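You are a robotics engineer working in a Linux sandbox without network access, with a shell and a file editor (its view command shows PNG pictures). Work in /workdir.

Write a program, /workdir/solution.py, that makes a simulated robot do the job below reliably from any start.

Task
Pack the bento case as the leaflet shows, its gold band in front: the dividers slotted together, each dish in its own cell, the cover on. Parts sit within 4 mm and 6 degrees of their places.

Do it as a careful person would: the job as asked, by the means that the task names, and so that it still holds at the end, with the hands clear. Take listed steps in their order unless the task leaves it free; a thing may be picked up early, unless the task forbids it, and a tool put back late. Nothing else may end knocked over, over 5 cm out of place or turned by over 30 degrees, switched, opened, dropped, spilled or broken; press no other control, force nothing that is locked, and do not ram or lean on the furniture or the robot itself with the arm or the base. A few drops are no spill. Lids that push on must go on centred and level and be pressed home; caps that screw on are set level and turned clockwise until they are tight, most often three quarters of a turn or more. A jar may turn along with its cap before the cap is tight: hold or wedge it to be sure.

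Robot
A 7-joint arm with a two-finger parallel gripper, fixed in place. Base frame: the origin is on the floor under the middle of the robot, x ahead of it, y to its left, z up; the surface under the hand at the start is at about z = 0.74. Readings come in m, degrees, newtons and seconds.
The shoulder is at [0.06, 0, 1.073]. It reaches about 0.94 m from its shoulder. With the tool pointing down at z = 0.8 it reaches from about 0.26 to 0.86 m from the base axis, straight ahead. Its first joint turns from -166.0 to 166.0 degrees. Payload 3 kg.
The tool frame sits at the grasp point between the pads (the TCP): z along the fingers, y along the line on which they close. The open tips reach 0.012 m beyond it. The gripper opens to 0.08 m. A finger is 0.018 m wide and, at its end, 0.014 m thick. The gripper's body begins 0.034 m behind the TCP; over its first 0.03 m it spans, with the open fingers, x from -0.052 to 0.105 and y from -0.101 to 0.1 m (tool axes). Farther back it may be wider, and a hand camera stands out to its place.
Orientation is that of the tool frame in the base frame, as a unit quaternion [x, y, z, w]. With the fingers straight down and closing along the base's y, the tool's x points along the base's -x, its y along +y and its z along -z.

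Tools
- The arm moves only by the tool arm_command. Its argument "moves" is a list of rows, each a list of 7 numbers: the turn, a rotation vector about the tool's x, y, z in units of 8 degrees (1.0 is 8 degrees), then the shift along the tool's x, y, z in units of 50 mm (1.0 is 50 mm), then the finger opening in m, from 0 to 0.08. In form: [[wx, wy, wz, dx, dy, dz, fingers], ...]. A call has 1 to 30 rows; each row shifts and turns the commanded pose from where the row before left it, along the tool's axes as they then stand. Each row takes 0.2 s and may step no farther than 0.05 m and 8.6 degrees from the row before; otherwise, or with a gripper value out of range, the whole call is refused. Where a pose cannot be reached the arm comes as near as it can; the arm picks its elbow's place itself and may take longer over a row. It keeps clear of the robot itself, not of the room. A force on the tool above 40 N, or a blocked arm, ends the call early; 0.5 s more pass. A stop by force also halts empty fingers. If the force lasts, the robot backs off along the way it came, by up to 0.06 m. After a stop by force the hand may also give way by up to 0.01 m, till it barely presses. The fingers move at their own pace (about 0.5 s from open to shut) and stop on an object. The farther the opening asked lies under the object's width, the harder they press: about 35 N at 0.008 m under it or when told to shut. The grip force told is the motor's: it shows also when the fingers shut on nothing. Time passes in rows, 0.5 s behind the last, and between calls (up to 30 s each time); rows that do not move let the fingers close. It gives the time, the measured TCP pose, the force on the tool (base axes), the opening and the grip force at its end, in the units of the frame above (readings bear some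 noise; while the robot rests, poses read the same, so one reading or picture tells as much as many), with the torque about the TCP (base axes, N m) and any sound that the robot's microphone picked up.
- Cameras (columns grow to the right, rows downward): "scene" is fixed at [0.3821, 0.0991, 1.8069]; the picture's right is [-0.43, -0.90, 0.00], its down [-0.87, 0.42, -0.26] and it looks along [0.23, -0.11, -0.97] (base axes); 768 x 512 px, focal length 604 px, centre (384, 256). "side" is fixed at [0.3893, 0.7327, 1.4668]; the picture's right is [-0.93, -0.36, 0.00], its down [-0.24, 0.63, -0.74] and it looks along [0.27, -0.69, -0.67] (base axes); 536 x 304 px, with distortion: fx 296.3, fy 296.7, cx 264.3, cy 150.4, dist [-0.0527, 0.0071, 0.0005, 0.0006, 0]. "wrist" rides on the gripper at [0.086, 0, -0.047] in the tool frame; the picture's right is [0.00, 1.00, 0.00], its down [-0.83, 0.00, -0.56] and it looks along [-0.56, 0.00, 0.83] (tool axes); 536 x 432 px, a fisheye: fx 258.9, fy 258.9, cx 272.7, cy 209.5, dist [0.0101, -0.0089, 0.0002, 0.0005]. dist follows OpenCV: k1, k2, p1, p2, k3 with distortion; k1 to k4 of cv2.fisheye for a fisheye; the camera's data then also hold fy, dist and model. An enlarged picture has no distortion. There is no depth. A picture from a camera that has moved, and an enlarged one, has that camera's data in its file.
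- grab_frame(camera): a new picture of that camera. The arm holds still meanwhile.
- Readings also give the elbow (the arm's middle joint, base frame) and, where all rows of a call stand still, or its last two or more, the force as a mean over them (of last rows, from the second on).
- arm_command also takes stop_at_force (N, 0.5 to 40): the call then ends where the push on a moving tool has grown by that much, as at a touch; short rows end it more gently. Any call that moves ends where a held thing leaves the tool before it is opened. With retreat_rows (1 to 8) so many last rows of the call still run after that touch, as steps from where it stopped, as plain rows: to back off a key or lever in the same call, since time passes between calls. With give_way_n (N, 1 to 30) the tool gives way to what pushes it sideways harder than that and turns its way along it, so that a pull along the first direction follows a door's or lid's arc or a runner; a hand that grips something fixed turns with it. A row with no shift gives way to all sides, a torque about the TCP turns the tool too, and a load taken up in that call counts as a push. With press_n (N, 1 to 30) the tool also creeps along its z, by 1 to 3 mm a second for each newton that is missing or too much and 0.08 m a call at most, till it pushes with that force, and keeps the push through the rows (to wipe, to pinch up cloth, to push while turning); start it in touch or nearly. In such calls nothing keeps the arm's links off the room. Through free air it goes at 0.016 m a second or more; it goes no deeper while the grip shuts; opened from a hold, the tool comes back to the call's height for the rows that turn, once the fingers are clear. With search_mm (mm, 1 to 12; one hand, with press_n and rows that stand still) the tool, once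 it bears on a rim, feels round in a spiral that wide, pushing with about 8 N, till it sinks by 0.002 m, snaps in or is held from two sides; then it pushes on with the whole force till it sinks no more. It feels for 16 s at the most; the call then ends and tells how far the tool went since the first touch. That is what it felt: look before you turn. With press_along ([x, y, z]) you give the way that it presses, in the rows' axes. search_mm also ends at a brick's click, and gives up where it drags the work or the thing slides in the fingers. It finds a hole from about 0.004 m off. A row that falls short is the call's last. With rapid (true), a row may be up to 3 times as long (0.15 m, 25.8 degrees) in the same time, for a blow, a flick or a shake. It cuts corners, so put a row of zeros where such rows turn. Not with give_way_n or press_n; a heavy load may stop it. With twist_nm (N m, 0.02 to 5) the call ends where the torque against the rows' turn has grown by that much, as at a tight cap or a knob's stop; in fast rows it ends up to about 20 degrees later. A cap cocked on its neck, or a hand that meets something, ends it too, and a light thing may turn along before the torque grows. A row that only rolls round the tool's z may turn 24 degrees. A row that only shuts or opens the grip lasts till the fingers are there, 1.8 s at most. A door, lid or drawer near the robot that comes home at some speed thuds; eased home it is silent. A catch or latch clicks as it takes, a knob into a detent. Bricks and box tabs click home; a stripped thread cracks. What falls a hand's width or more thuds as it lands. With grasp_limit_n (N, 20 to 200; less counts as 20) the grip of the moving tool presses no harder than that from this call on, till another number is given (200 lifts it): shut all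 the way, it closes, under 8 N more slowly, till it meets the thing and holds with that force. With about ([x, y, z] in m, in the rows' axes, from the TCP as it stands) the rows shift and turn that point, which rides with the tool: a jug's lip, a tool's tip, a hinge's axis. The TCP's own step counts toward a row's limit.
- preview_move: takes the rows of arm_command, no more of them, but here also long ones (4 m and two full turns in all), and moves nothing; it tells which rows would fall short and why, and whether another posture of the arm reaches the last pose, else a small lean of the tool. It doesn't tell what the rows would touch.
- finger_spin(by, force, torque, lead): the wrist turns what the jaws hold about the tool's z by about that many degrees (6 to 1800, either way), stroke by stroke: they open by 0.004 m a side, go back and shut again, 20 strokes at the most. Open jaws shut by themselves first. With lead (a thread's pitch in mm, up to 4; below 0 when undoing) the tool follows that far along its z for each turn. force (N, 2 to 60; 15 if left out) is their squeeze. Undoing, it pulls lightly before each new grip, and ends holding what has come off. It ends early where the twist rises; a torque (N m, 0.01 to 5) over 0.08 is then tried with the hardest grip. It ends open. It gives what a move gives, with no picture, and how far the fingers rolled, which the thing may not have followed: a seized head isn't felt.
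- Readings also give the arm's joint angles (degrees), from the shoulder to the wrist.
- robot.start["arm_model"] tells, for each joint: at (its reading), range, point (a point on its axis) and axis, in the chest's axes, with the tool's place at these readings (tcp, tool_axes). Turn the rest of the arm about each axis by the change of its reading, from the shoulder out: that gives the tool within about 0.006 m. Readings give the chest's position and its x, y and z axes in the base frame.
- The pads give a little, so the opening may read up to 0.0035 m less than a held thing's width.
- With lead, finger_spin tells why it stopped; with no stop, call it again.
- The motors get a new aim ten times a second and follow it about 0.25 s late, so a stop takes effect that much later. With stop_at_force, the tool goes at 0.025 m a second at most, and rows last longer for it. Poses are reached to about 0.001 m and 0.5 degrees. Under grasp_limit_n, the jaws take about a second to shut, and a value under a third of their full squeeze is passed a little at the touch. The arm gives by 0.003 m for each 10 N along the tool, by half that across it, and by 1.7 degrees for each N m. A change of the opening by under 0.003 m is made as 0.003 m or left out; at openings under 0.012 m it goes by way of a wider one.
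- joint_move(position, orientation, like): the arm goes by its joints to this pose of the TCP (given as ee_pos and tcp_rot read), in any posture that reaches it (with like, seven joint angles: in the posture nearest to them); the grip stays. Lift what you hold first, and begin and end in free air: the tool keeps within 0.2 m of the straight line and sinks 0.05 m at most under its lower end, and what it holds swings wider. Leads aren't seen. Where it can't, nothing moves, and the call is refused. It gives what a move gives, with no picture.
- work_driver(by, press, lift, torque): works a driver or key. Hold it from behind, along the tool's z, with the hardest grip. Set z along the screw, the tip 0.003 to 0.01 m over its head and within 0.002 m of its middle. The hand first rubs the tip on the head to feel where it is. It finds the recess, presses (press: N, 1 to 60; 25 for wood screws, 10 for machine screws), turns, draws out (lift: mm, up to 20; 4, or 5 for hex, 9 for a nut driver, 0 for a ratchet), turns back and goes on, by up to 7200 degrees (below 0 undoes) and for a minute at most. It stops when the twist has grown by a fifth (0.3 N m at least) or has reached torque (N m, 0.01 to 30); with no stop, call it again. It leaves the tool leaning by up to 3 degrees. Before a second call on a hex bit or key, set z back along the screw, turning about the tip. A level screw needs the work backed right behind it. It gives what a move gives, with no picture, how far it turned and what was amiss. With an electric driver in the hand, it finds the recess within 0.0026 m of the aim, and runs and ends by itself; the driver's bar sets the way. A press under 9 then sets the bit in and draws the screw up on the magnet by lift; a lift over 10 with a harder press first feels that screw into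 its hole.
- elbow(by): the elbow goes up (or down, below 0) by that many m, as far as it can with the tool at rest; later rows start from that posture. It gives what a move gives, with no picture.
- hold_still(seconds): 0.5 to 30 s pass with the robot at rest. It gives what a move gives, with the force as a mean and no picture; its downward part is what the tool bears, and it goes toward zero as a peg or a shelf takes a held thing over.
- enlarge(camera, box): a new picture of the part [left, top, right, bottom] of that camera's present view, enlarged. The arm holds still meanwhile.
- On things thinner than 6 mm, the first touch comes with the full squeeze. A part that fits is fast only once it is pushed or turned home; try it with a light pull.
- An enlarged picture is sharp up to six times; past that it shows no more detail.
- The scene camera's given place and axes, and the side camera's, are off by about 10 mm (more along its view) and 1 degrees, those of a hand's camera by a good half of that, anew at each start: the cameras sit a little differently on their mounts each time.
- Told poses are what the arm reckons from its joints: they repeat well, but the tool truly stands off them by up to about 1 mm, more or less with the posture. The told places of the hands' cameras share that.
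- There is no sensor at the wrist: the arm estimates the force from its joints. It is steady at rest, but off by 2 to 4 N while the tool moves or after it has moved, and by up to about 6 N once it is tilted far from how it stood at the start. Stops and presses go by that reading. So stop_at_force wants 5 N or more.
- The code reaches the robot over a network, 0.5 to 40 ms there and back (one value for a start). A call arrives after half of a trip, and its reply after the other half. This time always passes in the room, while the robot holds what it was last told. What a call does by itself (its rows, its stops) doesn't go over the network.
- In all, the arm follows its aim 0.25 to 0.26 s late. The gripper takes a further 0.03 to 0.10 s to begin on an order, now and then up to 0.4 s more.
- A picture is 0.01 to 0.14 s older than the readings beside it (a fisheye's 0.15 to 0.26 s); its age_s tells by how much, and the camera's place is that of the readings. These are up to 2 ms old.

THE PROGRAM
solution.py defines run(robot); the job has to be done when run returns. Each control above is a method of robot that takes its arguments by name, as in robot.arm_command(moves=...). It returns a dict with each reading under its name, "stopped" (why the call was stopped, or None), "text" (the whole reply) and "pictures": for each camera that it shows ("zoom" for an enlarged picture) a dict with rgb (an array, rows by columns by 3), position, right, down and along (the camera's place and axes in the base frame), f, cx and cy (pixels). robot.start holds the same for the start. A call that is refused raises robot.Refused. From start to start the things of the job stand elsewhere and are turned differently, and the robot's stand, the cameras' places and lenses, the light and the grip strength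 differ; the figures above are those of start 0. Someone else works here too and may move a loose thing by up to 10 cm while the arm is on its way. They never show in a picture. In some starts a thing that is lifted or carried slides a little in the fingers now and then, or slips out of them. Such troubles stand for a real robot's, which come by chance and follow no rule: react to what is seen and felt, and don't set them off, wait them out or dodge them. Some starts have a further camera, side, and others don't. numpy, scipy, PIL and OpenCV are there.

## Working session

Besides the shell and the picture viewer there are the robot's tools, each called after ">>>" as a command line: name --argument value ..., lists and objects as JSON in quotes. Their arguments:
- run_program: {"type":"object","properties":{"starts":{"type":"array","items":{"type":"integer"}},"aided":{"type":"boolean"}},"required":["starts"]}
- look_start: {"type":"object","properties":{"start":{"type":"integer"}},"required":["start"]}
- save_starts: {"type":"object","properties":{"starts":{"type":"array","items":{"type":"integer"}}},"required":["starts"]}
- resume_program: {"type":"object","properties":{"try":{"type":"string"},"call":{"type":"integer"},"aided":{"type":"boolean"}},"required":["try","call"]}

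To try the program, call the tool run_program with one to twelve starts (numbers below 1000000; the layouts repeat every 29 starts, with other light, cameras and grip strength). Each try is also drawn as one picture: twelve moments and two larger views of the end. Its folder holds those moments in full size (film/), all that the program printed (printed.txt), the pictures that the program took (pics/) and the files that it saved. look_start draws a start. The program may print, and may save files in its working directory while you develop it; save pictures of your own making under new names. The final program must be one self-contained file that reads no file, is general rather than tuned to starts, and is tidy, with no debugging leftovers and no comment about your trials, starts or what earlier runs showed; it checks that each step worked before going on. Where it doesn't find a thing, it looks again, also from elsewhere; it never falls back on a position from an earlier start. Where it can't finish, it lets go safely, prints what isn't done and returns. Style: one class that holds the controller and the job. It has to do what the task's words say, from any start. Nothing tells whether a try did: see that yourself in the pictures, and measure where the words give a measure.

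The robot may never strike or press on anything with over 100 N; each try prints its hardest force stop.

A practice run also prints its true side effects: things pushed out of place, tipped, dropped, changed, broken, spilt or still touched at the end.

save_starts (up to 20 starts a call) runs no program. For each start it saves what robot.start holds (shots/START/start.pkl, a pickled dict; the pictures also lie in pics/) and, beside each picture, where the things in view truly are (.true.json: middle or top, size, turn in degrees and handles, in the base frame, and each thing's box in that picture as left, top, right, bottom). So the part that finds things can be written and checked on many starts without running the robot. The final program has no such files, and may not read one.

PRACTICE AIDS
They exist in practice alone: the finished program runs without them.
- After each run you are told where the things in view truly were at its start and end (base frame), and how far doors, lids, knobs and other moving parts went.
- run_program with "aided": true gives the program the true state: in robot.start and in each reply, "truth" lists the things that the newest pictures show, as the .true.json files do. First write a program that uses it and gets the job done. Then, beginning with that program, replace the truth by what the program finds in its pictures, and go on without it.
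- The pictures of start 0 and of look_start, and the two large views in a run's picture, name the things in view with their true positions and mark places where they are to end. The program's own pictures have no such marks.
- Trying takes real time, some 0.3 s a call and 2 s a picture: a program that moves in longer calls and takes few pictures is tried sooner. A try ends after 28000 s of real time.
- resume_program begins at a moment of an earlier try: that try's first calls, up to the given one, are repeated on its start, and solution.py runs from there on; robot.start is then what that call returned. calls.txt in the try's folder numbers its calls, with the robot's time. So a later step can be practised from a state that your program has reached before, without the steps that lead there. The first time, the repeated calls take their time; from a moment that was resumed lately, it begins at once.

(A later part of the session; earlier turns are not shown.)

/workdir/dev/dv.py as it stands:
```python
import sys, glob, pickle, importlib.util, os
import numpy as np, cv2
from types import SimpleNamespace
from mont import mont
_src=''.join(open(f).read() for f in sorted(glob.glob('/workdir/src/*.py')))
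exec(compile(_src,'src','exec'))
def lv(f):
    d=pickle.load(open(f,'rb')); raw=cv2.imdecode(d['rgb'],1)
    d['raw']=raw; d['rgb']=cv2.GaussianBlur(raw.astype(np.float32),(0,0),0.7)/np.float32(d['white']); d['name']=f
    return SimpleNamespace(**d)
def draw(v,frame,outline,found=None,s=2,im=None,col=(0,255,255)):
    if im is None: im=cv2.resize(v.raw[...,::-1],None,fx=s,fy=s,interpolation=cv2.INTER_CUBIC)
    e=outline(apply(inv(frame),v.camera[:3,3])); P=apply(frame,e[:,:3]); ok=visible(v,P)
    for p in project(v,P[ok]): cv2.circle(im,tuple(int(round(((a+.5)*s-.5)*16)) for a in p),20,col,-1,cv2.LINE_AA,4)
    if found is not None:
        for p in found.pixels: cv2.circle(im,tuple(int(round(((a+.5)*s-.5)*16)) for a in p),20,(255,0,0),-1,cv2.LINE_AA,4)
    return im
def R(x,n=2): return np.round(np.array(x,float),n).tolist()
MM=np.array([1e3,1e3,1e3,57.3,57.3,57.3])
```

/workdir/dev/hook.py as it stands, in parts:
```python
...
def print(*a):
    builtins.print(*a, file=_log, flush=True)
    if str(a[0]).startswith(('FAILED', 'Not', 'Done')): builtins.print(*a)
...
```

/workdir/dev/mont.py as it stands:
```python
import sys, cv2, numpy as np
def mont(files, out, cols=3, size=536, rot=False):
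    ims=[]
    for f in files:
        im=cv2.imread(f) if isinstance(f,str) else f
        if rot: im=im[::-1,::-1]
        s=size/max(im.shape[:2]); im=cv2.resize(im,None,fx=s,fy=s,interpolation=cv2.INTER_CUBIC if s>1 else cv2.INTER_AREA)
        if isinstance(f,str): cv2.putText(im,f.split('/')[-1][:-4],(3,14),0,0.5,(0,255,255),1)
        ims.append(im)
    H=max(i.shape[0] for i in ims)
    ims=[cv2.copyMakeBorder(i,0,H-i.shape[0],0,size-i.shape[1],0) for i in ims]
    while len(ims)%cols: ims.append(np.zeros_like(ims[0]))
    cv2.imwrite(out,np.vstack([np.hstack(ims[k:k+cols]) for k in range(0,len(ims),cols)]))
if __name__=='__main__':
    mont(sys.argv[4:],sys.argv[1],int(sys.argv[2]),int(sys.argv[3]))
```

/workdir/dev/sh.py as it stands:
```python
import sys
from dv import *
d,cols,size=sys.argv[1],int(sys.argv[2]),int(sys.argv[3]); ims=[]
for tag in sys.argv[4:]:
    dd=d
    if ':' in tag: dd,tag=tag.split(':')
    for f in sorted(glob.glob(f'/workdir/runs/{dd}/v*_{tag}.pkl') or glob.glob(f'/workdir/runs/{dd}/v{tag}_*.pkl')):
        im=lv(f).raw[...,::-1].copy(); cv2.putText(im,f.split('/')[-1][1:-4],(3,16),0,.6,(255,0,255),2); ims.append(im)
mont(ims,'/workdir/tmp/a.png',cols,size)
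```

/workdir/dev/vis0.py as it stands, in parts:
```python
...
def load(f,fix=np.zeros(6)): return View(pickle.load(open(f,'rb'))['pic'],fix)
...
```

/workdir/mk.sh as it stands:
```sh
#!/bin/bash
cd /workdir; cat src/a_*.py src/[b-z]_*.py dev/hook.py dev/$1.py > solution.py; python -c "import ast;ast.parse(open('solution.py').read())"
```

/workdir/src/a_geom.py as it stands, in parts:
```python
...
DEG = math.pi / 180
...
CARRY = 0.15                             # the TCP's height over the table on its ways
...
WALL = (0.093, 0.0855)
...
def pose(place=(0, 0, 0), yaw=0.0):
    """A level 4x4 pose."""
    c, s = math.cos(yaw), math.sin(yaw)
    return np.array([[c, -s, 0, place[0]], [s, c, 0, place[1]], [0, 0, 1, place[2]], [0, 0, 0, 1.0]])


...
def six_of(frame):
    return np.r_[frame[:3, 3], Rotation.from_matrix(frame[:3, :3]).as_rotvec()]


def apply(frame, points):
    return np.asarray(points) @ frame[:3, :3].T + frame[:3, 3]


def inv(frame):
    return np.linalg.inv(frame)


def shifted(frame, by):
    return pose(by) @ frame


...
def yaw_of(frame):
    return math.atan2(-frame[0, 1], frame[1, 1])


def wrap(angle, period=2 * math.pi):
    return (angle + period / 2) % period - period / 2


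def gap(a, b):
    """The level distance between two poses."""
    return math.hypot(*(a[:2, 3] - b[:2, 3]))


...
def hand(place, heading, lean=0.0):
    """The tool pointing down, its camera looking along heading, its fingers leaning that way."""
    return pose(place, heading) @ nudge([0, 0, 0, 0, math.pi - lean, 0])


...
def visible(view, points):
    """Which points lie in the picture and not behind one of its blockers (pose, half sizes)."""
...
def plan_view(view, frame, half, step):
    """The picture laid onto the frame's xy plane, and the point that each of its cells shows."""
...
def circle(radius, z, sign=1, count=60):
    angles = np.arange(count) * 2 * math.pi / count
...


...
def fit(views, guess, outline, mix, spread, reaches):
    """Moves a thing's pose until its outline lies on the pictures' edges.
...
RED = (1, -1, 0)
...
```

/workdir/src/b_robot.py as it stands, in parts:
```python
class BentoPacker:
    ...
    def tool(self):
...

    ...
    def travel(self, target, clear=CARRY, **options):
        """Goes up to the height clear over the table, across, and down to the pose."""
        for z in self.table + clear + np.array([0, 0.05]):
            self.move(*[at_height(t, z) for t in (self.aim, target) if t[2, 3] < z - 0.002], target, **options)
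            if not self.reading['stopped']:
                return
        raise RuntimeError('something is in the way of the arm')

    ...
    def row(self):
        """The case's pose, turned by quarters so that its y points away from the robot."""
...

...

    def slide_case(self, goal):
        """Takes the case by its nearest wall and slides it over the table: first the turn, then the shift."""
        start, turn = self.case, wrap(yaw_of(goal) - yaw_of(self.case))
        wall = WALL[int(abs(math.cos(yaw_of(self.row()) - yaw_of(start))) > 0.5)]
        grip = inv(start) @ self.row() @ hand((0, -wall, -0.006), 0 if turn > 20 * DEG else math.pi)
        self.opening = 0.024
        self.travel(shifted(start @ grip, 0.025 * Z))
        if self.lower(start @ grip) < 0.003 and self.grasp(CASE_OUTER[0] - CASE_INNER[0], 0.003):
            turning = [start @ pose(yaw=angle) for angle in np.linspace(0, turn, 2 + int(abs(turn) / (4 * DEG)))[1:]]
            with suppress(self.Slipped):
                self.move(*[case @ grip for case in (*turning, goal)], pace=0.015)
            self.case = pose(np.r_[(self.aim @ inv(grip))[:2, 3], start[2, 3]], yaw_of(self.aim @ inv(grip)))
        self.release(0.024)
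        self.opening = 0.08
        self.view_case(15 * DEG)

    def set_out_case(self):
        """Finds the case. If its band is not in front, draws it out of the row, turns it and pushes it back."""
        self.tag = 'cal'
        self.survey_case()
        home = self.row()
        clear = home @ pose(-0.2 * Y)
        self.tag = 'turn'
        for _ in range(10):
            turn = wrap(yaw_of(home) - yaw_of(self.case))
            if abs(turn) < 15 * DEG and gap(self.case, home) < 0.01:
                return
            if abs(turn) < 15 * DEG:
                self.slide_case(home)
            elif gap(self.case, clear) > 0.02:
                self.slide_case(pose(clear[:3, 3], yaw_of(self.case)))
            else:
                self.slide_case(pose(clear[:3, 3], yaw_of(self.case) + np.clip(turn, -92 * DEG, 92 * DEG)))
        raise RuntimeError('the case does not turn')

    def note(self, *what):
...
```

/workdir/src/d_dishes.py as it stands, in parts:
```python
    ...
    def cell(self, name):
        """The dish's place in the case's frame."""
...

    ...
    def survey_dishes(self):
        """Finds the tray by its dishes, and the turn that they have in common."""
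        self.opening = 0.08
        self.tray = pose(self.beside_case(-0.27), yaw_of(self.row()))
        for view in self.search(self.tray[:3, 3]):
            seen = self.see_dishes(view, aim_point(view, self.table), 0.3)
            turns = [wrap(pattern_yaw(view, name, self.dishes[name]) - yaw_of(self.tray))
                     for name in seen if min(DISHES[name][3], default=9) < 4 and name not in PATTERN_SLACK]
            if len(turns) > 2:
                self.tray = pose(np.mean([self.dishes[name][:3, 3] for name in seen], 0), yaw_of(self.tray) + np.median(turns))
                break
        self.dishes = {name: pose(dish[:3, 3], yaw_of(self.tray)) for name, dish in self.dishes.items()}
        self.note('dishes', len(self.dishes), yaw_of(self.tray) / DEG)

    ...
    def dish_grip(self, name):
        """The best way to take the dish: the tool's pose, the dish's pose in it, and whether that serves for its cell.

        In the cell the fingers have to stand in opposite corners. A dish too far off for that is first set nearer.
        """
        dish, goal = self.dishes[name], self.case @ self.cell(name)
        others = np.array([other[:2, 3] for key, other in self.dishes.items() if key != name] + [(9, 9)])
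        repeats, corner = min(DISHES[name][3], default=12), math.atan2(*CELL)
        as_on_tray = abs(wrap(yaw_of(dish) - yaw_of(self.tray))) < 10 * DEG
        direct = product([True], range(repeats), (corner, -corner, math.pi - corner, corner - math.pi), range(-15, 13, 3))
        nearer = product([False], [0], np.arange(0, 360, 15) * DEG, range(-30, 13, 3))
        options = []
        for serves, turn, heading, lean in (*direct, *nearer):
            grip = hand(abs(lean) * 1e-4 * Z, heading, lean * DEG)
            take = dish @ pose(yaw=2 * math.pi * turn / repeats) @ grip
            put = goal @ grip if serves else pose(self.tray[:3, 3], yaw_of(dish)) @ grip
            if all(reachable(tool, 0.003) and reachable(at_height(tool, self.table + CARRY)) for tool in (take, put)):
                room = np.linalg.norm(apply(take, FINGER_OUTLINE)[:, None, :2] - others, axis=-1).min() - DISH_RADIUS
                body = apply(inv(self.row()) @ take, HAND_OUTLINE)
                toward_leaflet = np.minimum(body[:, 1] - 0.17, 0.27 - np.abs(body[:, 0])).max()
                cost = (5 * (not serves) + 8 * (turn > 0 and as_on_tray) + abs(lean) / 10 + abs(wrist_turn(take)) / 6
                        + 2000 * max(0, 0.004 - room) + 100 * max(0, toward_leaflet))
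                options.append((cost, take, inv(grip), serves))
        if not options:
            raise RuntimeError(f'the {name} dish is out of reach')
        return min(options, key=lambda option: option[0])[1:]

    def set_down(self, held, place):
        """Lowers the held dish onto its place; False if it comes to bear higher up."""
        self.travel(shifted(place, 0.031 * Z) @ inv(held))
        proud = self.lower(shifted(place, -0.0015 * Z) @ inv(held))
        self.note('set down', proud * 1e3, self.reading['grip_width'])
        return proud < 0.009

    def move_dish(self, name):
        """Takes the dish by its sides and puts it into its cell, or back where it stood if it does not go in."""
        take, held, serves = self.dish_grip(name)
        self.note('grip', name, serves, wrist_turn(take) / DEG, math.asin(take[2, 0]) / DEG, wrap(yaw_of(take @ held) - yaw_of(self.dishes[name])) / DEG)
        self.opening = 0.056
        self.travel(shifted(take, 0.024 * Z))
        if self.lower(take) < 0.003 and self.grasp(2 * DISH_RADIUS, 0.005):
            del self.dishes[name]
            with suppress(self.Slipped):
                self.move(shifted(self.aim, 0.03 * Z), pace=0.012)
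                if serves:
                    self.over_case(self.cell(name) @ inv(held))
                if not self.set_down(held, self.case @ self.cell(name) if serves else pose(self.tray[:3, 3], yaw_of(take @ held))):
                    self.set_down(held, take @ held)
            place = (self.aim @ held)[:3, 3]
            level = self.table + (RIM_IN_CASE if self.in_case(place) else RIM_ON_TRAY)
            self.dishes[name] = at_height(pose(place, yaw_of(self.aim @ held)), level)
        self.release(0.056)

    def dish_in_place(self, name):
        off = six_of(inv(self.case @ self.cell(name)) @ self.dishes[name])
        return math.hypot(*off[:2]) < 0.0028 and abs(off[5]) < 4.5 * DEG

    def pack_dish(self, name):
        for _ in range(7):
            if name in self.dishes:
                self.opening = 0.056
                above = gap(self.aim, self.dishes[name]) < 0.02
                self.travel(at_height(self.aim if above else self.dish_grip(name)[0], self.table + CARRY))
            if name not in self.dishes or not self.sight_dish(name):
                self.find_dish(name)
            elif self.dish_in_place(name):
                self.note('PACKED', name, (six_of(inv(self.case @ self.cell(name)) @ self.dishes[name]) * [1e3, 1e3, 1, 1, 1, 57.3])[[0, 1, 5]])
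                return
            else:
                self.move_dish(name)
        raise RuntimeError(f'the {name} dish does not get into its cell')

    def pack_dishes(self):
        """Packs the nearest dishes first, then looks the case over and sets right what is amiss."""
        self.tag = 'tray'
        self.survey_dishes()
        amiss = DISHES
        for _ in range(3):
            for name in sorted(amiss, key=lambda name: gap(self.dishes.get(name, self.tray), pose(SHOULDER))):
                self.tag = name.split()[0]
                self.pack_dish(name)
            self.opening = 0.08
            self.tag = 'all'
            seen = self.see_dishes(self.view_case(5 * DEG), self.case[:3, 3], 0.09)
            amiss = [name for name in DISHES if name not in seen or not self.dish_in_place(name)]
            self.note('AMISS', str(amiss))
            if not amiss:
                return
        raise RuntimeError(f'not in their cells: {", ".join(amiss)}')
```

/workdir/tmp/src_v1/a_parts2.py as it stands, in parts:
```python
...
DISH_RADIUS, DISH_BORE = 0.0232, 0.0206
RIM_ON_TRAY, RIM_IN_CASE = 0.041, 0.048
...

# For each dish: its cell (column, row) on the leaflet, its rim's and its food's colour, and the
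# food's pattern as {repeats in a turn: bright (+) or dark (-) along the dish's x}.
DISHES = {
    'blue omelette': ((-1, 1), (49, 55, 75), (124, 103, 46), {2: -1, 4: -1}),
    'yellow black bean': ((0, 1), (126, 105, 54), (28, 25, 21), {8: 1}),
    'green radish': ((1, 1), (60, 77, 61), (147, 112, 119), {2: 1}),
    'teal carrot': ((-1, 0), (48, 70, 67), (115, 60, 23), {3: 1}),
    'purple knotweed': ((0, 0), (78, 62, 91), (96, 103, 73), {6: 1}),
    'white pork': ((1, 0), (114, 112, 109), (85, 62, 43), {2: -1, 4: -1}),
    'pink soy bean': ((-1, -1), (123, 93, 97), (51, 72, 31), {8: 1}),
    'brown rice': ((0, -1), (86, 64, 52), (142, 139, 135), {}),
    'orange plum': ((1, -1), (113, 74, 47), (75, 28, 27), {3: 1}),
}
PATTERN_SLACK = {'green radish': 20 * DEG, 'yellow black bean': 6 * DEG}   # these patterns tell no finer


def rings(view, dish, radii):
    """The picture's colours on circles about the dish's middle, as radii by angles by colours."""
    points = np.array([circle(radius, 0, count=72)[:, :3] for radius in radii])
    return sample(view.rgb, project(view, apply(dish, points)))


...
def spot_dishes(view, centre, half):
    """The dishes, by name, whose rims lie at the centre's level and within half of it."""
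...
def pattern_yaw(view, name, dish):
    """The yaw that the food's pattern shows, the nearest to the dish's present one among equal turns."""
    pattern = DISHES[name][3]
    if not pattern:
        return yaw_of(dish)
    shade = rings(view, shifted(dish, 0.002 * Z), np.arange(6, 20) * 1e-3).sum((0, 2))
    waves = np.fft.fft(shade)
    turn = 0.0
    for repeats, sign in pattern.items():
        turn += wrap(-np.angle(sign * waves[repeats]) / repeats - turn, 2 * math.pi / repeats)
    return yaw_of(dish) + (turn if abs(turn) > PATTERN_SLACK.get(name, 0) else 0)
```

>>> run_program --starts '[16,23]' --aided true

```text
start 16: the program ran to its end; ended at 576 s after 399 calls; force stops 0; side effects: none; picture: runs/025_start16/film.png
truly, at the start (base frame, m): bento case middle [0.622, -0.019, 0.756], turned 86.0 degrees; long green divider middle [0.61, 0.394, 0.761], turned 8.0 degrees; short pale divider middle [0.602, 0.447, 0.761], turned 8.0 degrees; long green divider middle [0.614, 0.367, 0.761], turned 8.0 degrees; short pale divider middle [0.606, 0.421, 0.761], turned 8.0 degrees; clear cover middle [0.634, 0.235, 0.79], turned -82.0 degrees; blue omelette dish middle [0.613, -0.364, 0.764], turned -89.0 degrees; yellow black bean dish middle [0.684, -0.206, 0.764], turned -89.0 degrees; green radish dish middle [0.538, -0.287, 0.764], turned -89.0 degrees; teal carrot dish middle [0.687, -0.362, 0.764], turned -89.0 degrees; purple knotweed dish middle [0.536, -0.209, 0.764], turned -89.0 degrees; white pork dish middle [0.686, -0.284, 0.764], turned -89.0 degrees; pink soy bean dish middle [0.539, -0.365, 0.764], turned -89.0 degrees; brown rice dish middle [0.61, -0.208, 0.764], turned -89.0 degrees; orange plum dish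 middle [0.612, -0.286, 0.764], turned -89.0 degrees; square steel tray middle [0.612, -0.286, 0.75], turned -89.0 degrees
truly, at the end (base frame, m): bento case middle [0.623, -0.022, 0.756], turned -94.0 degrees; long green divider middle [0.595, -0.02, 0.76], turned 86.0 degrees; short pale divider middle [0.621, -0.052, 0.76], turned -4.0 degrees; long green divider middle [0.651, -0.024, 0.76], turned 86.0 degrees; short pale divider middle [0.625, 0.009, 0.76], turned -4.0 degrees; clear cover middle [0.634, 0.234, 0.79], turned -82.0 degrees; blue omelette dish middle [0.685, 0.035, 0.77], turned -94.0 degrees; yellow black bean dish middle [0.678, -0.027, 0.77], turned -94.0 degrees; green radish dish middle [0.673, -0.088, 0.77], turned -94.0 degrees; teal carrot dish middle [0.63, 0.038, 0.77], turned -93.0 degrees; purple knotweed dish middle [0.622, -0.023, 0.77], turned -94.0 degrees; white pork dish middle [0.618, -0.084, 0.77], turned -4.0 degrees; pink soy bean dish middle [0.569, 0.043, 0.77], turned -94.0 degrees; brown rice dish middle [0.566, -0.019, 0.77], turned -94.0 degrees; orange plum dish middle [0.561, -0.08, 0.77], turned -95.0 degrees; bento leaflet middle [0.886, 0.024, 0.873], turned -93.0 degrees
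Not done: the dishes, the cover (the teal carrot dish does not get into its cell).

start 23: the program ran to its end; ended at 494 s after 351 calls; force stops 0; side effects: none; picture: runs/025_start23/film.png
truly, at the start (base frame, m): bento case middle [0.496, 0.472, 0.756], turned -43.0 degrees; long green divider middle [0.22, 0.786, 0.761], turned 38.0 degrees; short pale divider middle [0.187, 0.828, 0.761], turned 38.0 degrees; long green divider middle [0.237, 0.765, 0.761], turned 38.0 degrees; short pale divider middle [0.203, 0.807, 0.761], turned 38.0 degrees; clear cover middle [0.312, 0.651, 0.79], turned -150.0 degrees; blue omelette dish middle [0.762, 0.234, 0.764], turned -43.0 degrees; yellow black bean dish middle [0.697, 0.394, 0.764], turned -43.0 degrees; green radish dish middle [0.654, 0.233, 0.764], turned -43.0 degrees; teal carrot dish middle [0.812, 0.288, 0.764], turned -43.0 degrees; purple knotweed dish middle [0.597, 0.286, 0.764], turned -43.0 degrees; white pork dish middle [0.755, 0.341, 0.764], turned -43.0 degrees; pink soy bean dish middle [0.711, 0.18, 0.764], turned -43.0 degrees; brown rice dish middle [0.647, 0.34, 0.764], turned -43.0 degrees; orange plum dish middle [0.704, 0.287, 0.764], turned -43.0 degrees
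truly, at the end (base frame, m): bento case middle [0.501, 0.471, 0.756], turned -44.0 degrees; long green divider middle [0.482, 0.451, 0.76], turned 136.0 degrees; short pale divider middle [0.524, 0.451, 0.76], turned 46.0 degrees; long green divider middle [0.521, 0.492, 0.76], turned 136.0 degrees; short pale divider middle [0.479, 0.493, 0.76], turned 46.0 degrees; clear cover middle [0.312, 0.65, 0.79], turned -150.0 degrees; blue omelette dish middle [0.496, 0.554, 0.77], turned -43.0 degrees; yellow black bean dish middle [0.541, 0.511, 0.77], turned -43.0 degrees; green radish dish middle [0.586, 0.467, 0.77], turned -43.0 degrees; teal carrot dish middle [0.457, 0.512, 0.77], turned -44.0 degrees; purple knotweed dish middle [0.502, 0.47, 0.77], turned -43.0 degrees; white pork dish middle [0.546, 0.428, 0.77], turned -40.0 degrees; pink soy bean dish middle [0.417, 0.473, 0.77], turned -45.0 degrees; brown rice dish middle [0.463, 0.429, 0.77], turned -43.0 degrees; orange plum dish middle [0.508, 0.387, 0.77], turned -41.0 degrees; bento leaflet middle [0.725, 0.665, 0.873], turned -39.0 degrees
Not done: the dishes, the cover (not in their cells: green radish).
```

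```bash
cd /workdir; grep -v -e 'sight case' -e ' grasp' -e 'set down' runs/025_start16/log.txt | cut -c1-150 | awk 'NR<45 || /AMISS|teal|white|SLIP|MISS|~/' | head -120
```

```text
[0] rough case 0.9998 [0.6192, -0.0304, 0.772]
[28] calibrated 0.8472 [-1.56, -0.27, 0.73, -0.43, 0.18, 0.3] [0.622, -0.0184, 0.7716] 85.64
   ~ 40.6 [0.338, 0.0034, 0.7954] [2.0, -1.2, -1.8] 0.0799 0.0 ['out of reach, approached as far as the arm can: row 1 (row 1: joint 4 ']
   ~ 42.9 [0.338, 0.0034, 0.7954] [2.2, -1.2, -1.9] 0.024 0.0 ['out of reach, approached as far as the arm can: row 1 (row 1: joint 4 ']
[102] divider [0.6146, 0.3678, 0.7726] -10.0 -0.0
[117] held [-0.69, 0.03, -4.17]
[127] PROUD -0.7061
[133] SEATED 0.9149 [-1.73, -1.55]
[142] divider [0.6104, 0.3942, 0.7726] -10.0 0.0
[157] held [-0.25, -0.06, -9.83]
   ~ 167.3 [0.5946, -0.0262, 0.7724] [0.2, 0.3, 2.4] 0.0032 23.4 ['stopped in row 5: the force on the tool changed by as much as was aske']
[168] PROUD -0.1881
[174] SEATED 0.9149 [0.006, 0.0871]
[183] divider [0.6064, 0.4211, 0.7726] -10.0 0.0
[199] held [-0.94, -1.65, -5.31]
[209] PROUD -0.0708
[215] SEATED 0.8587 [-0.4178, 0.2238]
[225] divider [0.6023, 0.4478, 0.7726] -10.0 0.0
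[240] held [-0.36, -0.9, -4.88]
[250] PROUD -0.3494
[256] SEATED 0.8478 [-1.52, -1.5]
[260] dishes 9.0 -89.2
[264] sight purple knotweed [0.0322, -0.9259, 0.3717]
[264] grip purple knotweed 1.0 -17.73 -0.0 0.0
[283] sight purple knotweed [1.01, -2.01, 0.51]
[283] PACKED purple knotweed [1.04, -2.02, 0.49]
[288] sight green radish [1.37, 0.55, -0.0]
[288] grip green radish 1.0 -10.81 -0.0 0.0
[307] sight green radish [0.28, -2.28, 0.01]
[307] PACKED green radish [0.45, -2.3, -0.0]
[311] sight brown rice [-0.8884, -0.4111, -0.0]
[311] grip brown rice 1.0 -21.11 -0.0 0.0
[330] sight brown rice [1.39, -1.18, -0.01]
[330] PACKED brown rice [1.32, -1.15, -0.0]
[334] sight pink soy bean [1.24, 0.64, 0.05]
[334] grip pink soy bean 1.0 -4.5 -0.0 0.0
[354] sight pink soy bean [-0.07, -2.46, 0.28]
[354] PACKED pink soy bean [0.13, -2.35, 0.26]
[358] sight orange plum [-1.07, 0.36, 1.35]
[358] grip orange plum 1.0 -13.11 -0.0 0.0
[377] sight orange plum [1.31, -1.63, -2.35]
[377] PACKED orange plum [1.17, -1.47, -2.32]
[381] sight yellow black bean [-1.06, -0.23, -0.0]
[381] grip yellow black bean 1.0 -23.54 -0.0 0.0
[448] sight white pork [-1.1, 0.15, 91.19]
[448] grip white pork 1.0 -20.96 -0.0 180.0
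[469] sight white pork [2.8, -1.06, -1.18]
[469] grip white pork 1.0 -39.56 -0.0 0.0
[488] sight white pork [1.47, -0.63, 0.06]
[488] PACKED white pork [1.16, -0.68, 0.1]
[493] sight teal carrot [0.7902, 0.4818, -0.1056]
[493] grip teal carrot 1.0 -11.95 -0.0 0.0
[503] sight teal carrot [0.0653, 0.0127, -0.1024]
[503] grip teal carrot 1.0 -12.05 -0.0 0.0
[513] sight teal carrot [0.215, -0.061, 0.3302]
[513] grip teal carrot 1.0 -11.71 -0.0 0.0
   ~ 516.5 [0.6881, -0.3595, 0.7875] [1.5, -0.9, 1.3] 0.0559 0.1 ['out of reach, approached as far as the arm can: row 6 (row 6: joint 1,']
   ~ 517.4 [0.6883, -0.3595, 0.7864] [1.4, -0.2, 1.1] 0.0559 0.0 ['out of reach, approached as far as the arm can: row 2 (row 2: joint 1,']
[522] sight teal carrot [-0.2177, -0.1196, 0.1275]
[522] grip teal carrot 1.0 -11.59 -0.0 0.0
   ~ 525.4 [0.6868, -0.3617, 0.7972] [0.5, 1.6, 0.4] 0.0559 0.1 ['out of reach, approached as far as the arm can: row 3 (row 3: joint 1,']
   ~ 526.7 [0.6873, -0.3599, 0.7871] [1.4, 0.5, 0.9] 0.0559 0.1 ['out of reach, approached as far as the arm can: row 4 (row 4: joint 1,']
[532] sight teal carrot [-0.0832, -0.0099, -0.7031]
[532] grip teal carrot 1.0 -12.3 -0.0 0.0
   ~ 534.5 [0.687, -0.3614, 0.7975] [1.7, -0.4, 2.6] 0.0559 0.1 ['out of reach, approached as far as the arm can: row 3 (row 3: joint 1,']
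   ~ 535.9 [0.6869, -0.3601, 0.7873] [1.1, 0.0, 2.0] 0.0559 0.1 ['out of reach, approached as far as the arm can: row 4 (row 4: joint 1,']
[541] sight teal carrot [-0.0113, -0.2543, 0.4406]
[541] grip teal carrot 1.0 -11.85 -0.0 0.0
   ~ 544.2 [0.6881, -0.3602, 0.7886] [0.0, 0.7, 0.2] 0.0559 0.0 ['out of reach, approached as far as the arm can: row 5 (row 5: joint 1,']
   ~ 545.1 [0.687, -0.3601, 0.7867] [-0.7, 0.6, -0.4] 0.0559 0.1 ['out of reach, approached as far as the arm can: row 2 (row 2: joint 1,']
[550] sight teal carrot [0.1067, 0.3797, 0.0073]
[550] grip teal carrot 1.0 -11.85 -0.0 0.0
   ~ 551.5 [0.6895, -0.3608, 0.8286] [1.6, 0.8, 1.8] 0.0559 0.0 ['out of reach, approached as far as the arm can: row 4 (row 4: joint 1 ']
   ~ 553.9 [0.6879, -0.3611, 0.7923] [1.1, 0.7, 1.6] 0.0559 0.1 ['out of reach, approached as far as the arm can: row 9 (row 9: joint 1,']
   ~ 555.2 [0.6874, -0.3596, 0.7835] [1.4, 1.7, 2.0] 0.0559 0.1 ['out of reach, approached as far as the arm can: row 4 (row 4: joint 1,']
   ~ 566.2 [0.6278, 0.0377, 0.7944] [1.5, 0.4, 1.5] 0.0459 23.0 ['stopped in row 8: the force on the tool changed by as much as was aske']
   ~ 567.4 [0.6279, 0.0381, 0.7943] [0.2, 1.2, 1.2] 0.0459 22.7 ['stopped in row 3: the force on the tool changed by as much as was aske']
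Not done: the dishes, the cover (the teal carrot dish does not get into its cell).
TRUE teal carrot dish [ 0.  3. -2.] 1.0 0
TRUE white pork dish [ 2. -1. -2.] 90.0 0
```

```bash
cd /workdir; grep -v -e 'sight case' -e ' grasp' -e 'set down' runs/025_start23/log.txt | cut -c1-150 | awk '/AMISS|SEATED|PROUD|PACKED|SLIP|MISS|~/' | head -120
```

```text
[61] PROUD -0.0169
[66] SEATED 0.9149 [-1.6, -0.54]
   ~ 112.2 [0.4839, 0.4469, 0.7741] [0.1, 0.7, 1.0] 0.0032 29.0 ['stopped in row 5: the force on the tool changed by as much as was aske']
[113] PROUD 0.3
[119] SEATED 0.8936 [0.1418, 0.4707]
[165] PROUD 1.82
[171] SEATED 0.8478 [0.3423, 0.5175]
[219] PROUD 0.3559
[225] SEATED 0.8804 [-1.85, -0.25]
[252] PACKED purple knotweed [0.7798, -0.8878, 0.9063]
[276] PACKED green radish [2.33, -1.5, -0.0]
[300] PACKED pink soy bean [2.35, -0.79, 0.56]
[324] PACKED brown rice [1.2, -0.88, -0.0]
   ~ 341.9 [0.5071, 0.3875, 0.7932] [-1.6, -1.3, 1.3] 0.0456 28.3 ['stopped in row 8: the force on the tool changed by as much as was aske']
   ~ 343.1 [0.507, 0.3875, 0.7932] [-1.4, -1.5, 2.4] 0.0456 28.3 ['stopped in row 3: the force on the tool changed by as much as was aske']
[348] PACKED orange plum [0.77, -0.48, 2.2]
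[372] PACKED blue omelette [-0.396, -0.8927, 0.0888]
[395] PACKED yellow black bean [0.5939, -0.1245, -0.0]
[418] PACKED white pork [0.2971, -0.033, -0.6769]
[443] PACKED teal carrot [0.674, -0.6279, -0.4491]
[448] AMISS ['green radish', 'pink soy bean']
[470] PACKED pink soy bean [-1.6, -0.75, 0.04]
[475] PACKED green radish [2.22, -1.57, 0.0]
[480] AMISS ['green radish']
[484] PACKED green radish [2.22, -1.66, 0.0]
[488] AMISS ['green radish']
```

```bash
cd /workdir/dev; cat > d1.py <<'E'
from dv import *
for run in sys.argv[1:]:
  out=[];pre=[];cs=[]
  for f in sorted(glob.glob(f'/workdir/runs/{run}/v*.pkl')):
    v=lv(f); tag=f.split('_')[-1][:-4]
    n=[n for n in DISHES if n.startswith(tag)]
    if not n or not v.truth: continue
    T={t['name']:t for t in v.truth}; t=T.get(n[0]+' dish')
    if t is None: continue
    p=np.array(t['centre'])+.017*Z
    rel=apply(inv(v.tool),p)*1e3
    if v.width<.05:
        out.append(rel)
        c=T['bento case']; m,s=fit([v], v.case, case_outline, RED, [0.004, 0.004, 0.002, 0.002, 0.002, 0.03], (14, 6, 2))
        cs.append(v.tool[:3,:3].T@(m[:3,3]-c['centre']-.016*Z)*1e3)
    elif np.hypot(*rel[:2])<30 and p[2]<.784:
        d=spot_dishes(v,np.r_[p[:2],v.table+RIM_ON_TRAY],.02).get(n[0])
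        if d is not None:
            d2,_=fit([v],d,lambda eye: circle(DISH_BORE, 0, -1), (1, 1, 1), [0.005] * 3 + [1e-5] * 3,(2,2))
            pre.append(np.r_[v.tool[:3,:3].T@(d[:3,3]-p)*1e3,(d2[2,3]-v.table)*1e3])
  print(run,'table',v.table); print(' in hand',R(np.mean(out,0),1),R(np.std(out,0),1),' pre meas-true',R(np.mean(pre,0),1),R(np.std(pre,0),1),' case meas-true',R(np.mean(cs,0),1),R(np.std(cs,0),1))
print(t)
E
python d1.py 025_start16 025_start23 021_start25 021_start13; grep -n "joint" ../runs/025_start16/calls.txt | head -3; tail -5 ../runs/025_start16/calls.txt | cut -c1-300; python sh.py 025_start16 3 560 white
```

```text
025_start16 table 0.7396411328700934
 in hand [126.4, -59.4, 51.4] [129.3, 219.6, 76.1]  pre meas-true [-0.5, 0.3, 0.4, 41.9] [0.3, 0.3, 0.0, 0.6]  case meas-true [-0.6, 0.4, 0.5] [0.5, 1.0, 0.3]
025_start23 table 0.7384303882096427
 in hand [110.5, -94.7, 52.1] [139.3, 267.3, 73.6]  pre meas-true [1.2, 0.1, 1.6, 39.9] [0.3, 0.4, 0.0, 1.0]  case meas-true [0.2, 0.6, 1.8] [1.1, 1.1, 0.3]
021_start25 table 0.7398342758653816
 in hand [65.6, -103.3, 44.3] [126.3, 243.0, 77.5]  pre meas-true [-0.5, -0.4, 0.2, 40.8] [0.2, 0.4, 0.0, 0.9]  case meas-true [-0.4, -0.0, 0.3] [0.4, 0.9, 0.4]
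021_start13 table 0.7401034139079916
 in hand [87.0, -115.5, 43.2] [115.0, 249.9, 79.8]  pre meas-true [-0.5, -0.1, -0.1, 40.0] [0.3, 0.3, 0.0, 0.6]  case meas-true [-0.6, -0.0, 0.4] [0.6, 0.9, 0.4]
{'name': 'teal carrot dish', 'centre': [0.527, 0.443, 0.77], 'size': [0.047, 0.047, 0.045], 'yaw': -51.0, 'tilt': 0, 'foot_top_z': [0.748, 0.793]}
3:3 5.3 s joint_move
395 571.9 s arm_command
396 572.6 s arm_command
397 574.7 s arm_command
398 576.2 s hold_still
399 576.2 s enlarge
```

View /workdir/tmp/a.png

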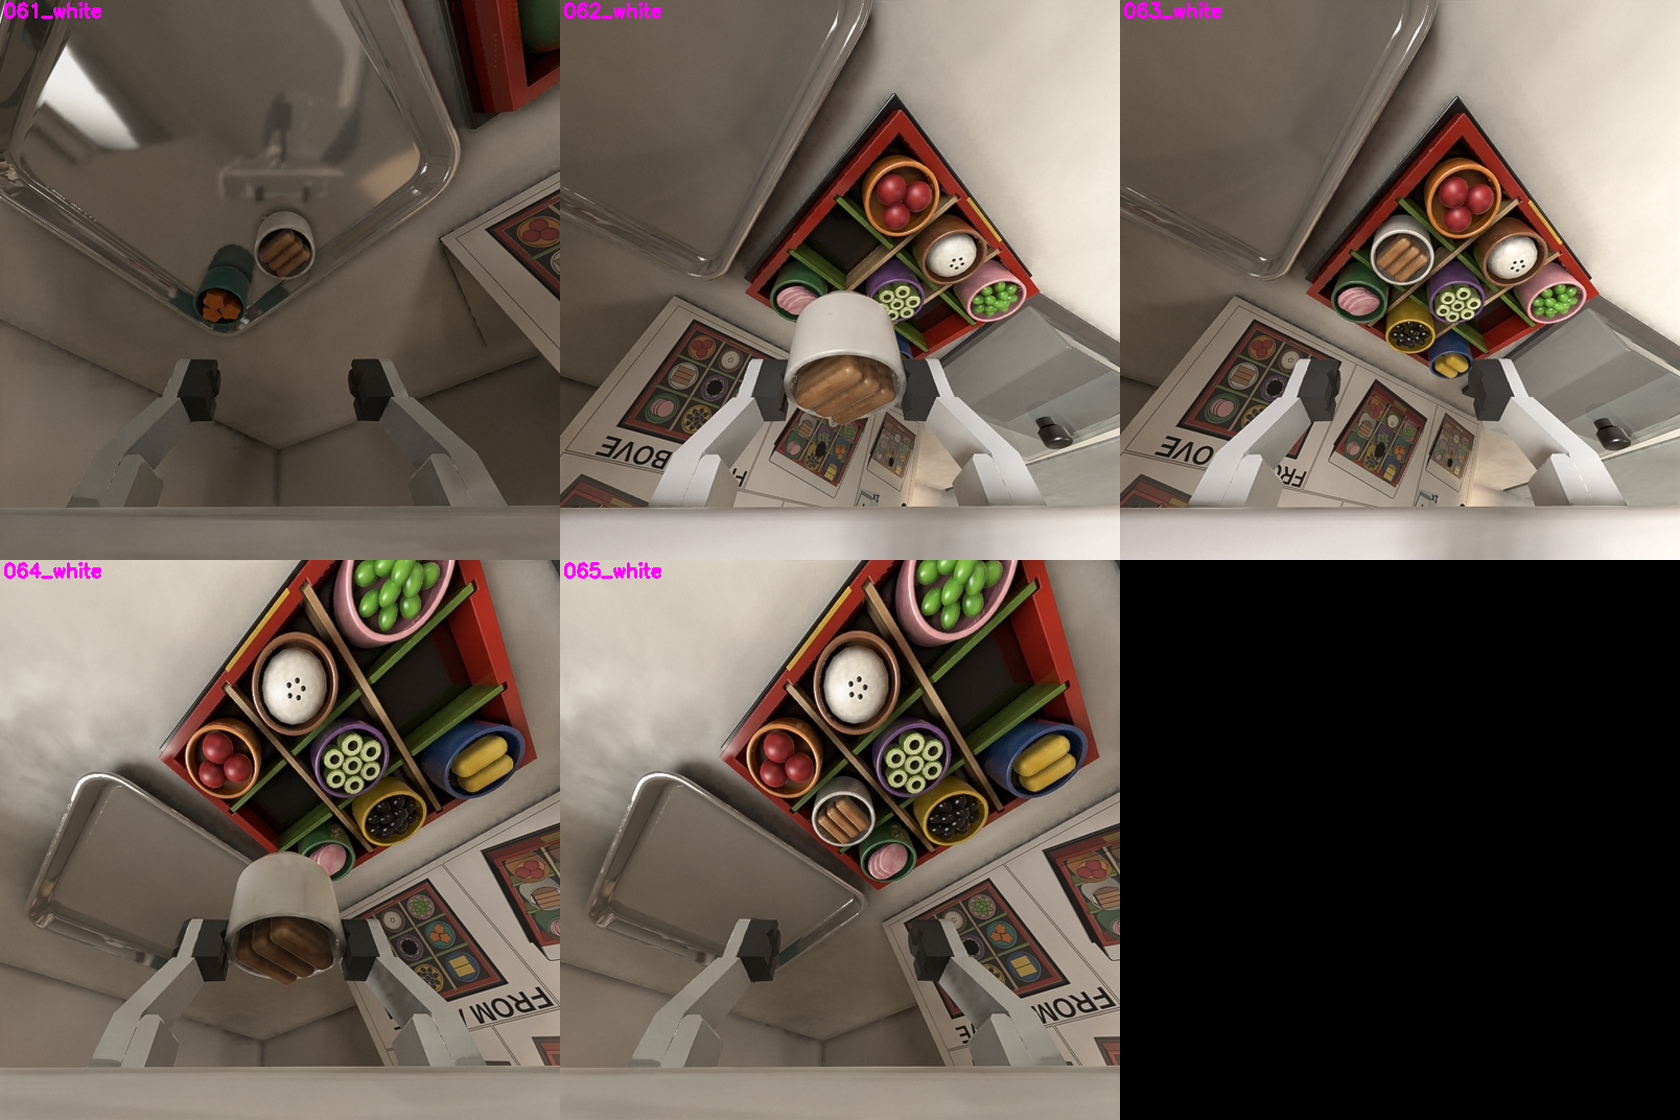

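```bash
cd /workdir/dev; sed -i 's/if v.width<.05:/if .04<v.width<.05:/' d1.py; python d1.py 025_start16 025_start23 021_start25 021_start13 | grep hand; cat > d2.py <<'E'
from dv import *
res={}
def grain(view,dish,r=0.012,dz=0.002):
    rgb,pts=plan_view(view,shifted(dish,dz*Z),0.02,0.0005)
    gy,gx=np.gradient(cv2.GaussianBlur(np.log(np.nan_to_num(rgb).sum(-1)+30),(0,0),1.0))
    w=np.hypot(*np.mgrid[-40:41,-40:41])*0.0005<r
    z=((gx+1j*gy)**2)[w]
    return np.angle(-z.sum())/2, abs(z.sum())/np.abs(z).sum()
for f in sorted(glob.glob('/workdir/runs/0[12]*/v*.pkl')):
    tag=f.split('_')[-1][:-4]
    if tag not in ('tray','white','blue','green','all','sweep0','end','teal'): continue
    v=lv(f)
    tr=v.truth
    if not tr:
        p=os.path.dirname(f)+'/truth.pkl'
        if not os.path.exists(p): continue
        tr=pickle.load(open(p,'rb'))
    if v.width<.05: continue
    T={t['name']:t for t in tr}
    for n in ('white pork','blue omelette','green radish'):
        t=T.get(n+' dish')
        if t is None: continue
        p=np.array(t['centre'])+.017*Z
        if not visible(v,p[None])[0]: continue
        ray=p-v.camera[:3,3]
        if np.hypot(*ray[:2])>-.8*ray[2]: continue
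        d=spot_dishes(v,p,.006).get(n)
        if d is None: continue
        d=pose(d[:3,3],t['yaw']*DEG)
        old=wrap(pattern_yaw(v,n,d)-yaw_of(d))/DEG
        a,c=grain(v,d); a2,c2=grain(v,d,.009)
        res.setdefault(n,[]).append((np.linalg.norm(ray),old,a/DEG,c,a2/DEG,c2))
for n,r in res.items():
    r=np.array(r); print(n,len(r))
    for lo,hi in ((0,.21),(.21,.3),(.3,1)):
        q=r[(r[:,0]>lo)&(r[:,0]<hi)]
        if len(q):
            print(' ',lo,len(q))
            for k,nm in ((1,'old'),(2,'g12'),(3,'c'),(4,'g9'),(5,'c')):
                x=q[:,k] if k in(1,3,5) else wrap(q[:,k]-45,180)+45
                print('    ',nm,R(np.percentile(x,[0,10,50,90,100]),2))
E
python d2.py
```

```text
 in hand [1.2, 0.4, 0.9] [1.3, 0.3, 2.0]  pre meas-true [-0.5, 0.3, 0.4, 41.9] [0.3, 0.3, 0.0, 0.6]  case meas-true [-0.6, 0.3, 0.4] [0.5, 0.6, 0.2]
 in hand [-0.8, -0.9, 0.3] [0.4, 0.4, 1.8]  pre meas-true [1.2, 0.1, 1.6, 39.9] [0.3, 0.4, 0.0, 1.0]  case meas-true [0.7, -0.1, 1.8] [0.7, 0.8, 0.3]
 in hand [2.0, -0.3, 0.9] [1.2, 0.4, 1.2]  pre meas-true [-0.5, -0.4, 0.2, 40.8] [0.2, 0.4, 0.0, 0.9]  case meas-true [-0.4, -0.5, 0.2] [0.4, 0.6, 0.3]
 in hand [0.8, -0.5, 0.6] [0.4, 0.3, 0.9]  pre meas-true [-0.5, -0.1, -0.1, 40.0] [0.3, 0.3, 0.0, 0.6]  case meas-true [-0.9, -0.0, 0.4] [0.4, 0.4, 0.3]
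blue omelette 56
  0 21
     old [-1.71, -0.92, -0.5, 0.07, 0.7]
     g12 [-3.24, -2.77, 0.51, 1.74, 2.39]
     c [0.52, 0.58, 0.7, 0.79, 0.82]
     g9 [-1.77, -1.59, -0.65, 0.76, 1.01]
     c [0.95, 0.96, 0.97, 0.98, 0.99]
  0.21 17
     old [-0.88, -0.68, -0.23, 0.59, 0.69]
     g12 [-0.89, -0.66, 0.29, 1.75, 2.54]
     c [0.68, 0.73, 0.76, 0.79, 0.8]
     g9 [-1.95, -0.97, -0.39, 0.57, 1.18]
     c [0.97, 0.97, 0.98, 0.98, 0.98]
  0.3 18
     old [-1.06, -0.87, -0.1, 0.98, 1.27]
     g12 [-1.58, -1.06, 0.79, 2.06, 2.78]
     c [0.46, 0.58, 0.7, 0.77, 0.83]
     g9 [-2.13, -1.93, 0.25, 1.35, 1.55]
     c [0.9, 0.91, 0.95, 0.96, 0.96]
green radish 46
  0 15
     old [0.0, 0.0, 0.0, 0.0, 0.0]
     g12 [1.23, 2.42, 32.28, 60.96, 104.71]
     c [0.1, 0.17, 0.34, 0.38, 0.45]
     g9 [62.19, 65.57, 71.02, 81.66, 90.32]
     c [0.31, 0.34, 0.43, 0.64, 0.69]
  0.21 16
     old [0.0, 0.0, 0.0, 0.0, 0.0]
     g12 [-43.63, -1.27, 61.82, 108.23, 116.8]
     c [0.02, 0.07, 0.23, 0.43, 0.45]
     g9 [70.52, 70.93, 83.19, 98.35, 109.74]
     c [0.37, 0.47, 0.53, 0.64, 0.67]
  0.3 15
     old [-23.68, 0.0, 0.0, 0.0, 0.0]
     g12 [-44.3, -22.07, 37.8, 89.8, 132.14]
     c [0.03, 0.06, 0.12, 0.29, 0.45]
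     g9 [68.28, 73.68, 82.87, 91.65, 93.24]
     c [0.25, 0.32, 0.52, 0.63, 0.7]
white pork 42
  0 15
     old [-90.78, -56.14, -0.08, 88.23, 91.0]
     g12 [-1.76, -1.54, -0.06, 0.67, 1.17]
     c [0.91, 0.92, 0.94, 0.98, 0.98]
     g9 [-0.68, -0.39, 0.81, 1.25, 2.53]
     c [0.92, 0.94, 0.96, 0.99, 0.99]
  0.21 14
     old [-4.9, -4.72, -0.55, 2.25, 91.05]
     g12 [-1.72, -1.01, -0.09, 0.9, 1.16]
     c [0.89, 0.9, 0.94, 0.96, 0.98]
     g9 [-0.6, -0.35, 0.77, 1.4, 1.99]
     c [0.93, 0.93, 0.96, 0.98, 0.99]
  0.3 13
     old [-88.38, -0.98, 0.22, 1.24, 2.69]
     g12 [-4.37, -2.98, -1.15, 0.58, 1.0]
     c [0.59, 0.67, 0.78, 0.89, 0.9]
     g9 [-2.02, -1.16, 0.25, 1.31, 1.93]
     c [0.6, 0.69, 0.82, 0.91, 0.94]
```

```bash
cd /workdir; cat > dev/ed.py <<'E'
import glob
def sub(a,b,n=1):
    hits=[f for f in sorted(glob.glob('/workdir/src/*.py')) if a in open(f).read()]
    assert len(hits)==1,(hits,a)
    s=open(hits[0]).read(); assert n is None or s.count(a)==n,(s.count(a),a)
    open(hits[0],'w').write(s.replace(a,b))
def cut(a,b,new):
    hits=[f for f in sorted(glob.glob('/workdir/src/*.py')) if a in open(f).read()]
    assert len(hits)==1,(hits,a)
    s=open(hits[0]).read(); i=s.index(a); j=s.index(b,i+1) if b else len(s)
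    open(hits[0],'w').write(s[:i]+new+s[j:])
E
cd dev; python - <<'E'
from ed import *
cut("# For each dish: its cell","def rings",'''# For each dish: its cell (column, row) on the leaflet, its rim's and its food's colour,
# and how often the food's pattern repeats in a turn.
DISHES = {
    'blue omelette': ((-1, 1), (49, 55, 75), (124, 103, 46), 2),
    'yellow black bean': ((0, 1), (126, 105, 54), (28, 25, 21), 8),
    'green radish': ((1, 1), (60, 77, 61), (147, 112, 119), 2),
    'teal carrot': ((-1, 0), (48, 70, 67), (115, 60, 23), 3),
    'purple knotweed': ((0, 0), (78, 62, 91), (96, 103, 73), 6),
    'white pork': ((1, 0), (114, 112, 109), (85, 62, 43), 2),
    'pink soy bean': ((-1, -1), (123, 93, 97), (51, 72, 31), 8),
    'brown rice': ((0, -1), (86, 64, 52), (142, 139, 135), 12),
    'orange plum': ((1, -1), (113, 74, 47), (75, 28, 27), 3),
}
STRIPED = ('blue omelette', 'white pork')   # these foods lie in strips along the dish's x
PATTERN_SLACK = {'green radish': 26 * DEG, 'yellow black bean': 6 * DEG, 'brown rice': math.pi}   # they tell no finer


''')
cut("    pattern = DISHES[name][3]\n",None,'''    food, repeats = shifted(dish, 0.002 * Z), DISHES[name][3]
    if name in STRIPED:
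        shade = np.log(np.nan_to_num(plan_view(view, food, 0.012, 0.0005)[0]).sum(-1) + 30)
        down, right = np.gradient(cv2.GaussianBlur(shade, (0, 0), 1.0))
        wave = -((right + 1j * down) ** 2)[np.hypot(*np.mgrid[-24:25, -24:25]) < 20].sum()
    else:
        wave = np.fft.ifft(np.nan_to_num(rings(view, food, np.arange(6, 20) * 1e-3)).sum((0, 2)))[repeats]
    turn = np.angle(wave) / repeats
    return yaw_of(dish) + (turn if abs(turn) > PATTERN_SLACK.get(name, 0) else 0)
''')
sub("min(DISHES[name][3], default=9) < 4","DISHES[name][3] < 4")
sub("min(DISHES[name][3], default=12)","DISHES[name][3]")
cut("    def slide_case","        self.opening = 0.024",'''    def slide_case(self, goal, side):
        """Takes the case by its near (side -1) or far (1) wall and slides it over the table: first the turn, then the shift."""
        start, turn = self.case, wrap(yaw_of(goal) - yaw_of(self.case))
        wall = WALL[int(abs(math.cos(yaw_of(self.row()) - yaw_of(start))) > 0.5)]
        grip = inv(start) @ self.row() @ hand((0, side * wall, -0.006), 0 if turn > 20 * DEG else math.pi)
''')
cut("        clear = home @ pose(-0.2 * Y)","        raise RuntimeError('the case does not turn')",'''        self.tag = 'turn'
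        for _ in range(14):
            turn, out = wrap(yaw_of(home) - yaw_of(self.case)), gap(self.case, home)
            if abs(turn) < 15 * DEG and out < 0.01:
                return
            if abs(turn) < 15 * DEG:
                next_out = 0.1 if out > 0.13 else 0.0
            elif out < 0.18:
                next_out, turn = 0.1 if out < 0.07 else 0.2, 0.0
            else:
                next_out, turn = 0.2, np.clip(turn, -95 * DEG, 95 * DEG)
            self.slide_case(pose(apply(home, -next_out * Y), yaw_of(self.case) + turn), 1 if min(out, next_out) > 0.07 else -1)
''')
sub('''        for z in self.table + clear + np.array([0, 0.05]):
''','''        if abs(self.reading['joint angles'][2]) > 25 and not self.holding and self.aim[2, 3] > self.table + CARRY - 0.002:
            self.note('ELBOW', self.reading['joint angles'])
            self.reading = self.robot.elbow(by=0.2)
            self.note('elbow', self.reading['joint angles'])
        for z in self.table + clear + np.array([0, 0.05]):
''')
sub("self.note('set down', proud * 1e3, self.reading['grip_width'])","self.note('set down', proud * 1e3, self.reading['grip_width'], (six_of(inv(place) @ self.tool() @ held) * [1e3, 1e3, 1e3, 57.3, 57.3, 57.3]))")
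sub("            del self.dishes[name]\n","            self.note('took', six_of(inv(take @ held) @ self.tool() @ held) * [1e3, 1e3, 1e3, 57.3, 57.3, 57.3], self.reading['joint angles'])\n            del self.dishes[name]\n")
sub("        for _ in range(7):\n            if name in self.dishes:","        for _ in range(9):\n            if name in self.dishes:")
cut("    def dish_in_place","    def pack_dish(",'''    def dish_in_place(self, name, slack):
        off = six_of(inv(self.case @ self.cell(name)) @ self.dishes[name])
        return math.hypot(*off[:2]) < slack and abs(off[5]) < 4.5 * DEG

''')
sub("elif self.dish_in_place(name):","elif self.dish_in_place(name, 0.0024):")
sub("not self.dish_in_place(name)]","not self.dish_in_place(name, 0.0034)]")
E
cd ..; python -c "
import pickle;d=pickle.load(open('shots/0/start.pkl','rb'));print(d.keys())"; ./mk.sh full
```

```text
dict_keys(['stopped', 'text', 'clock', 'ee_pos', 'tcp_rot', 'contact_force', 'moment', 'grip_width', 'finger_force', 'joint angles', 'elbow', 'chest position', 'chest axes', 'pictures', 'arm_model'])
```

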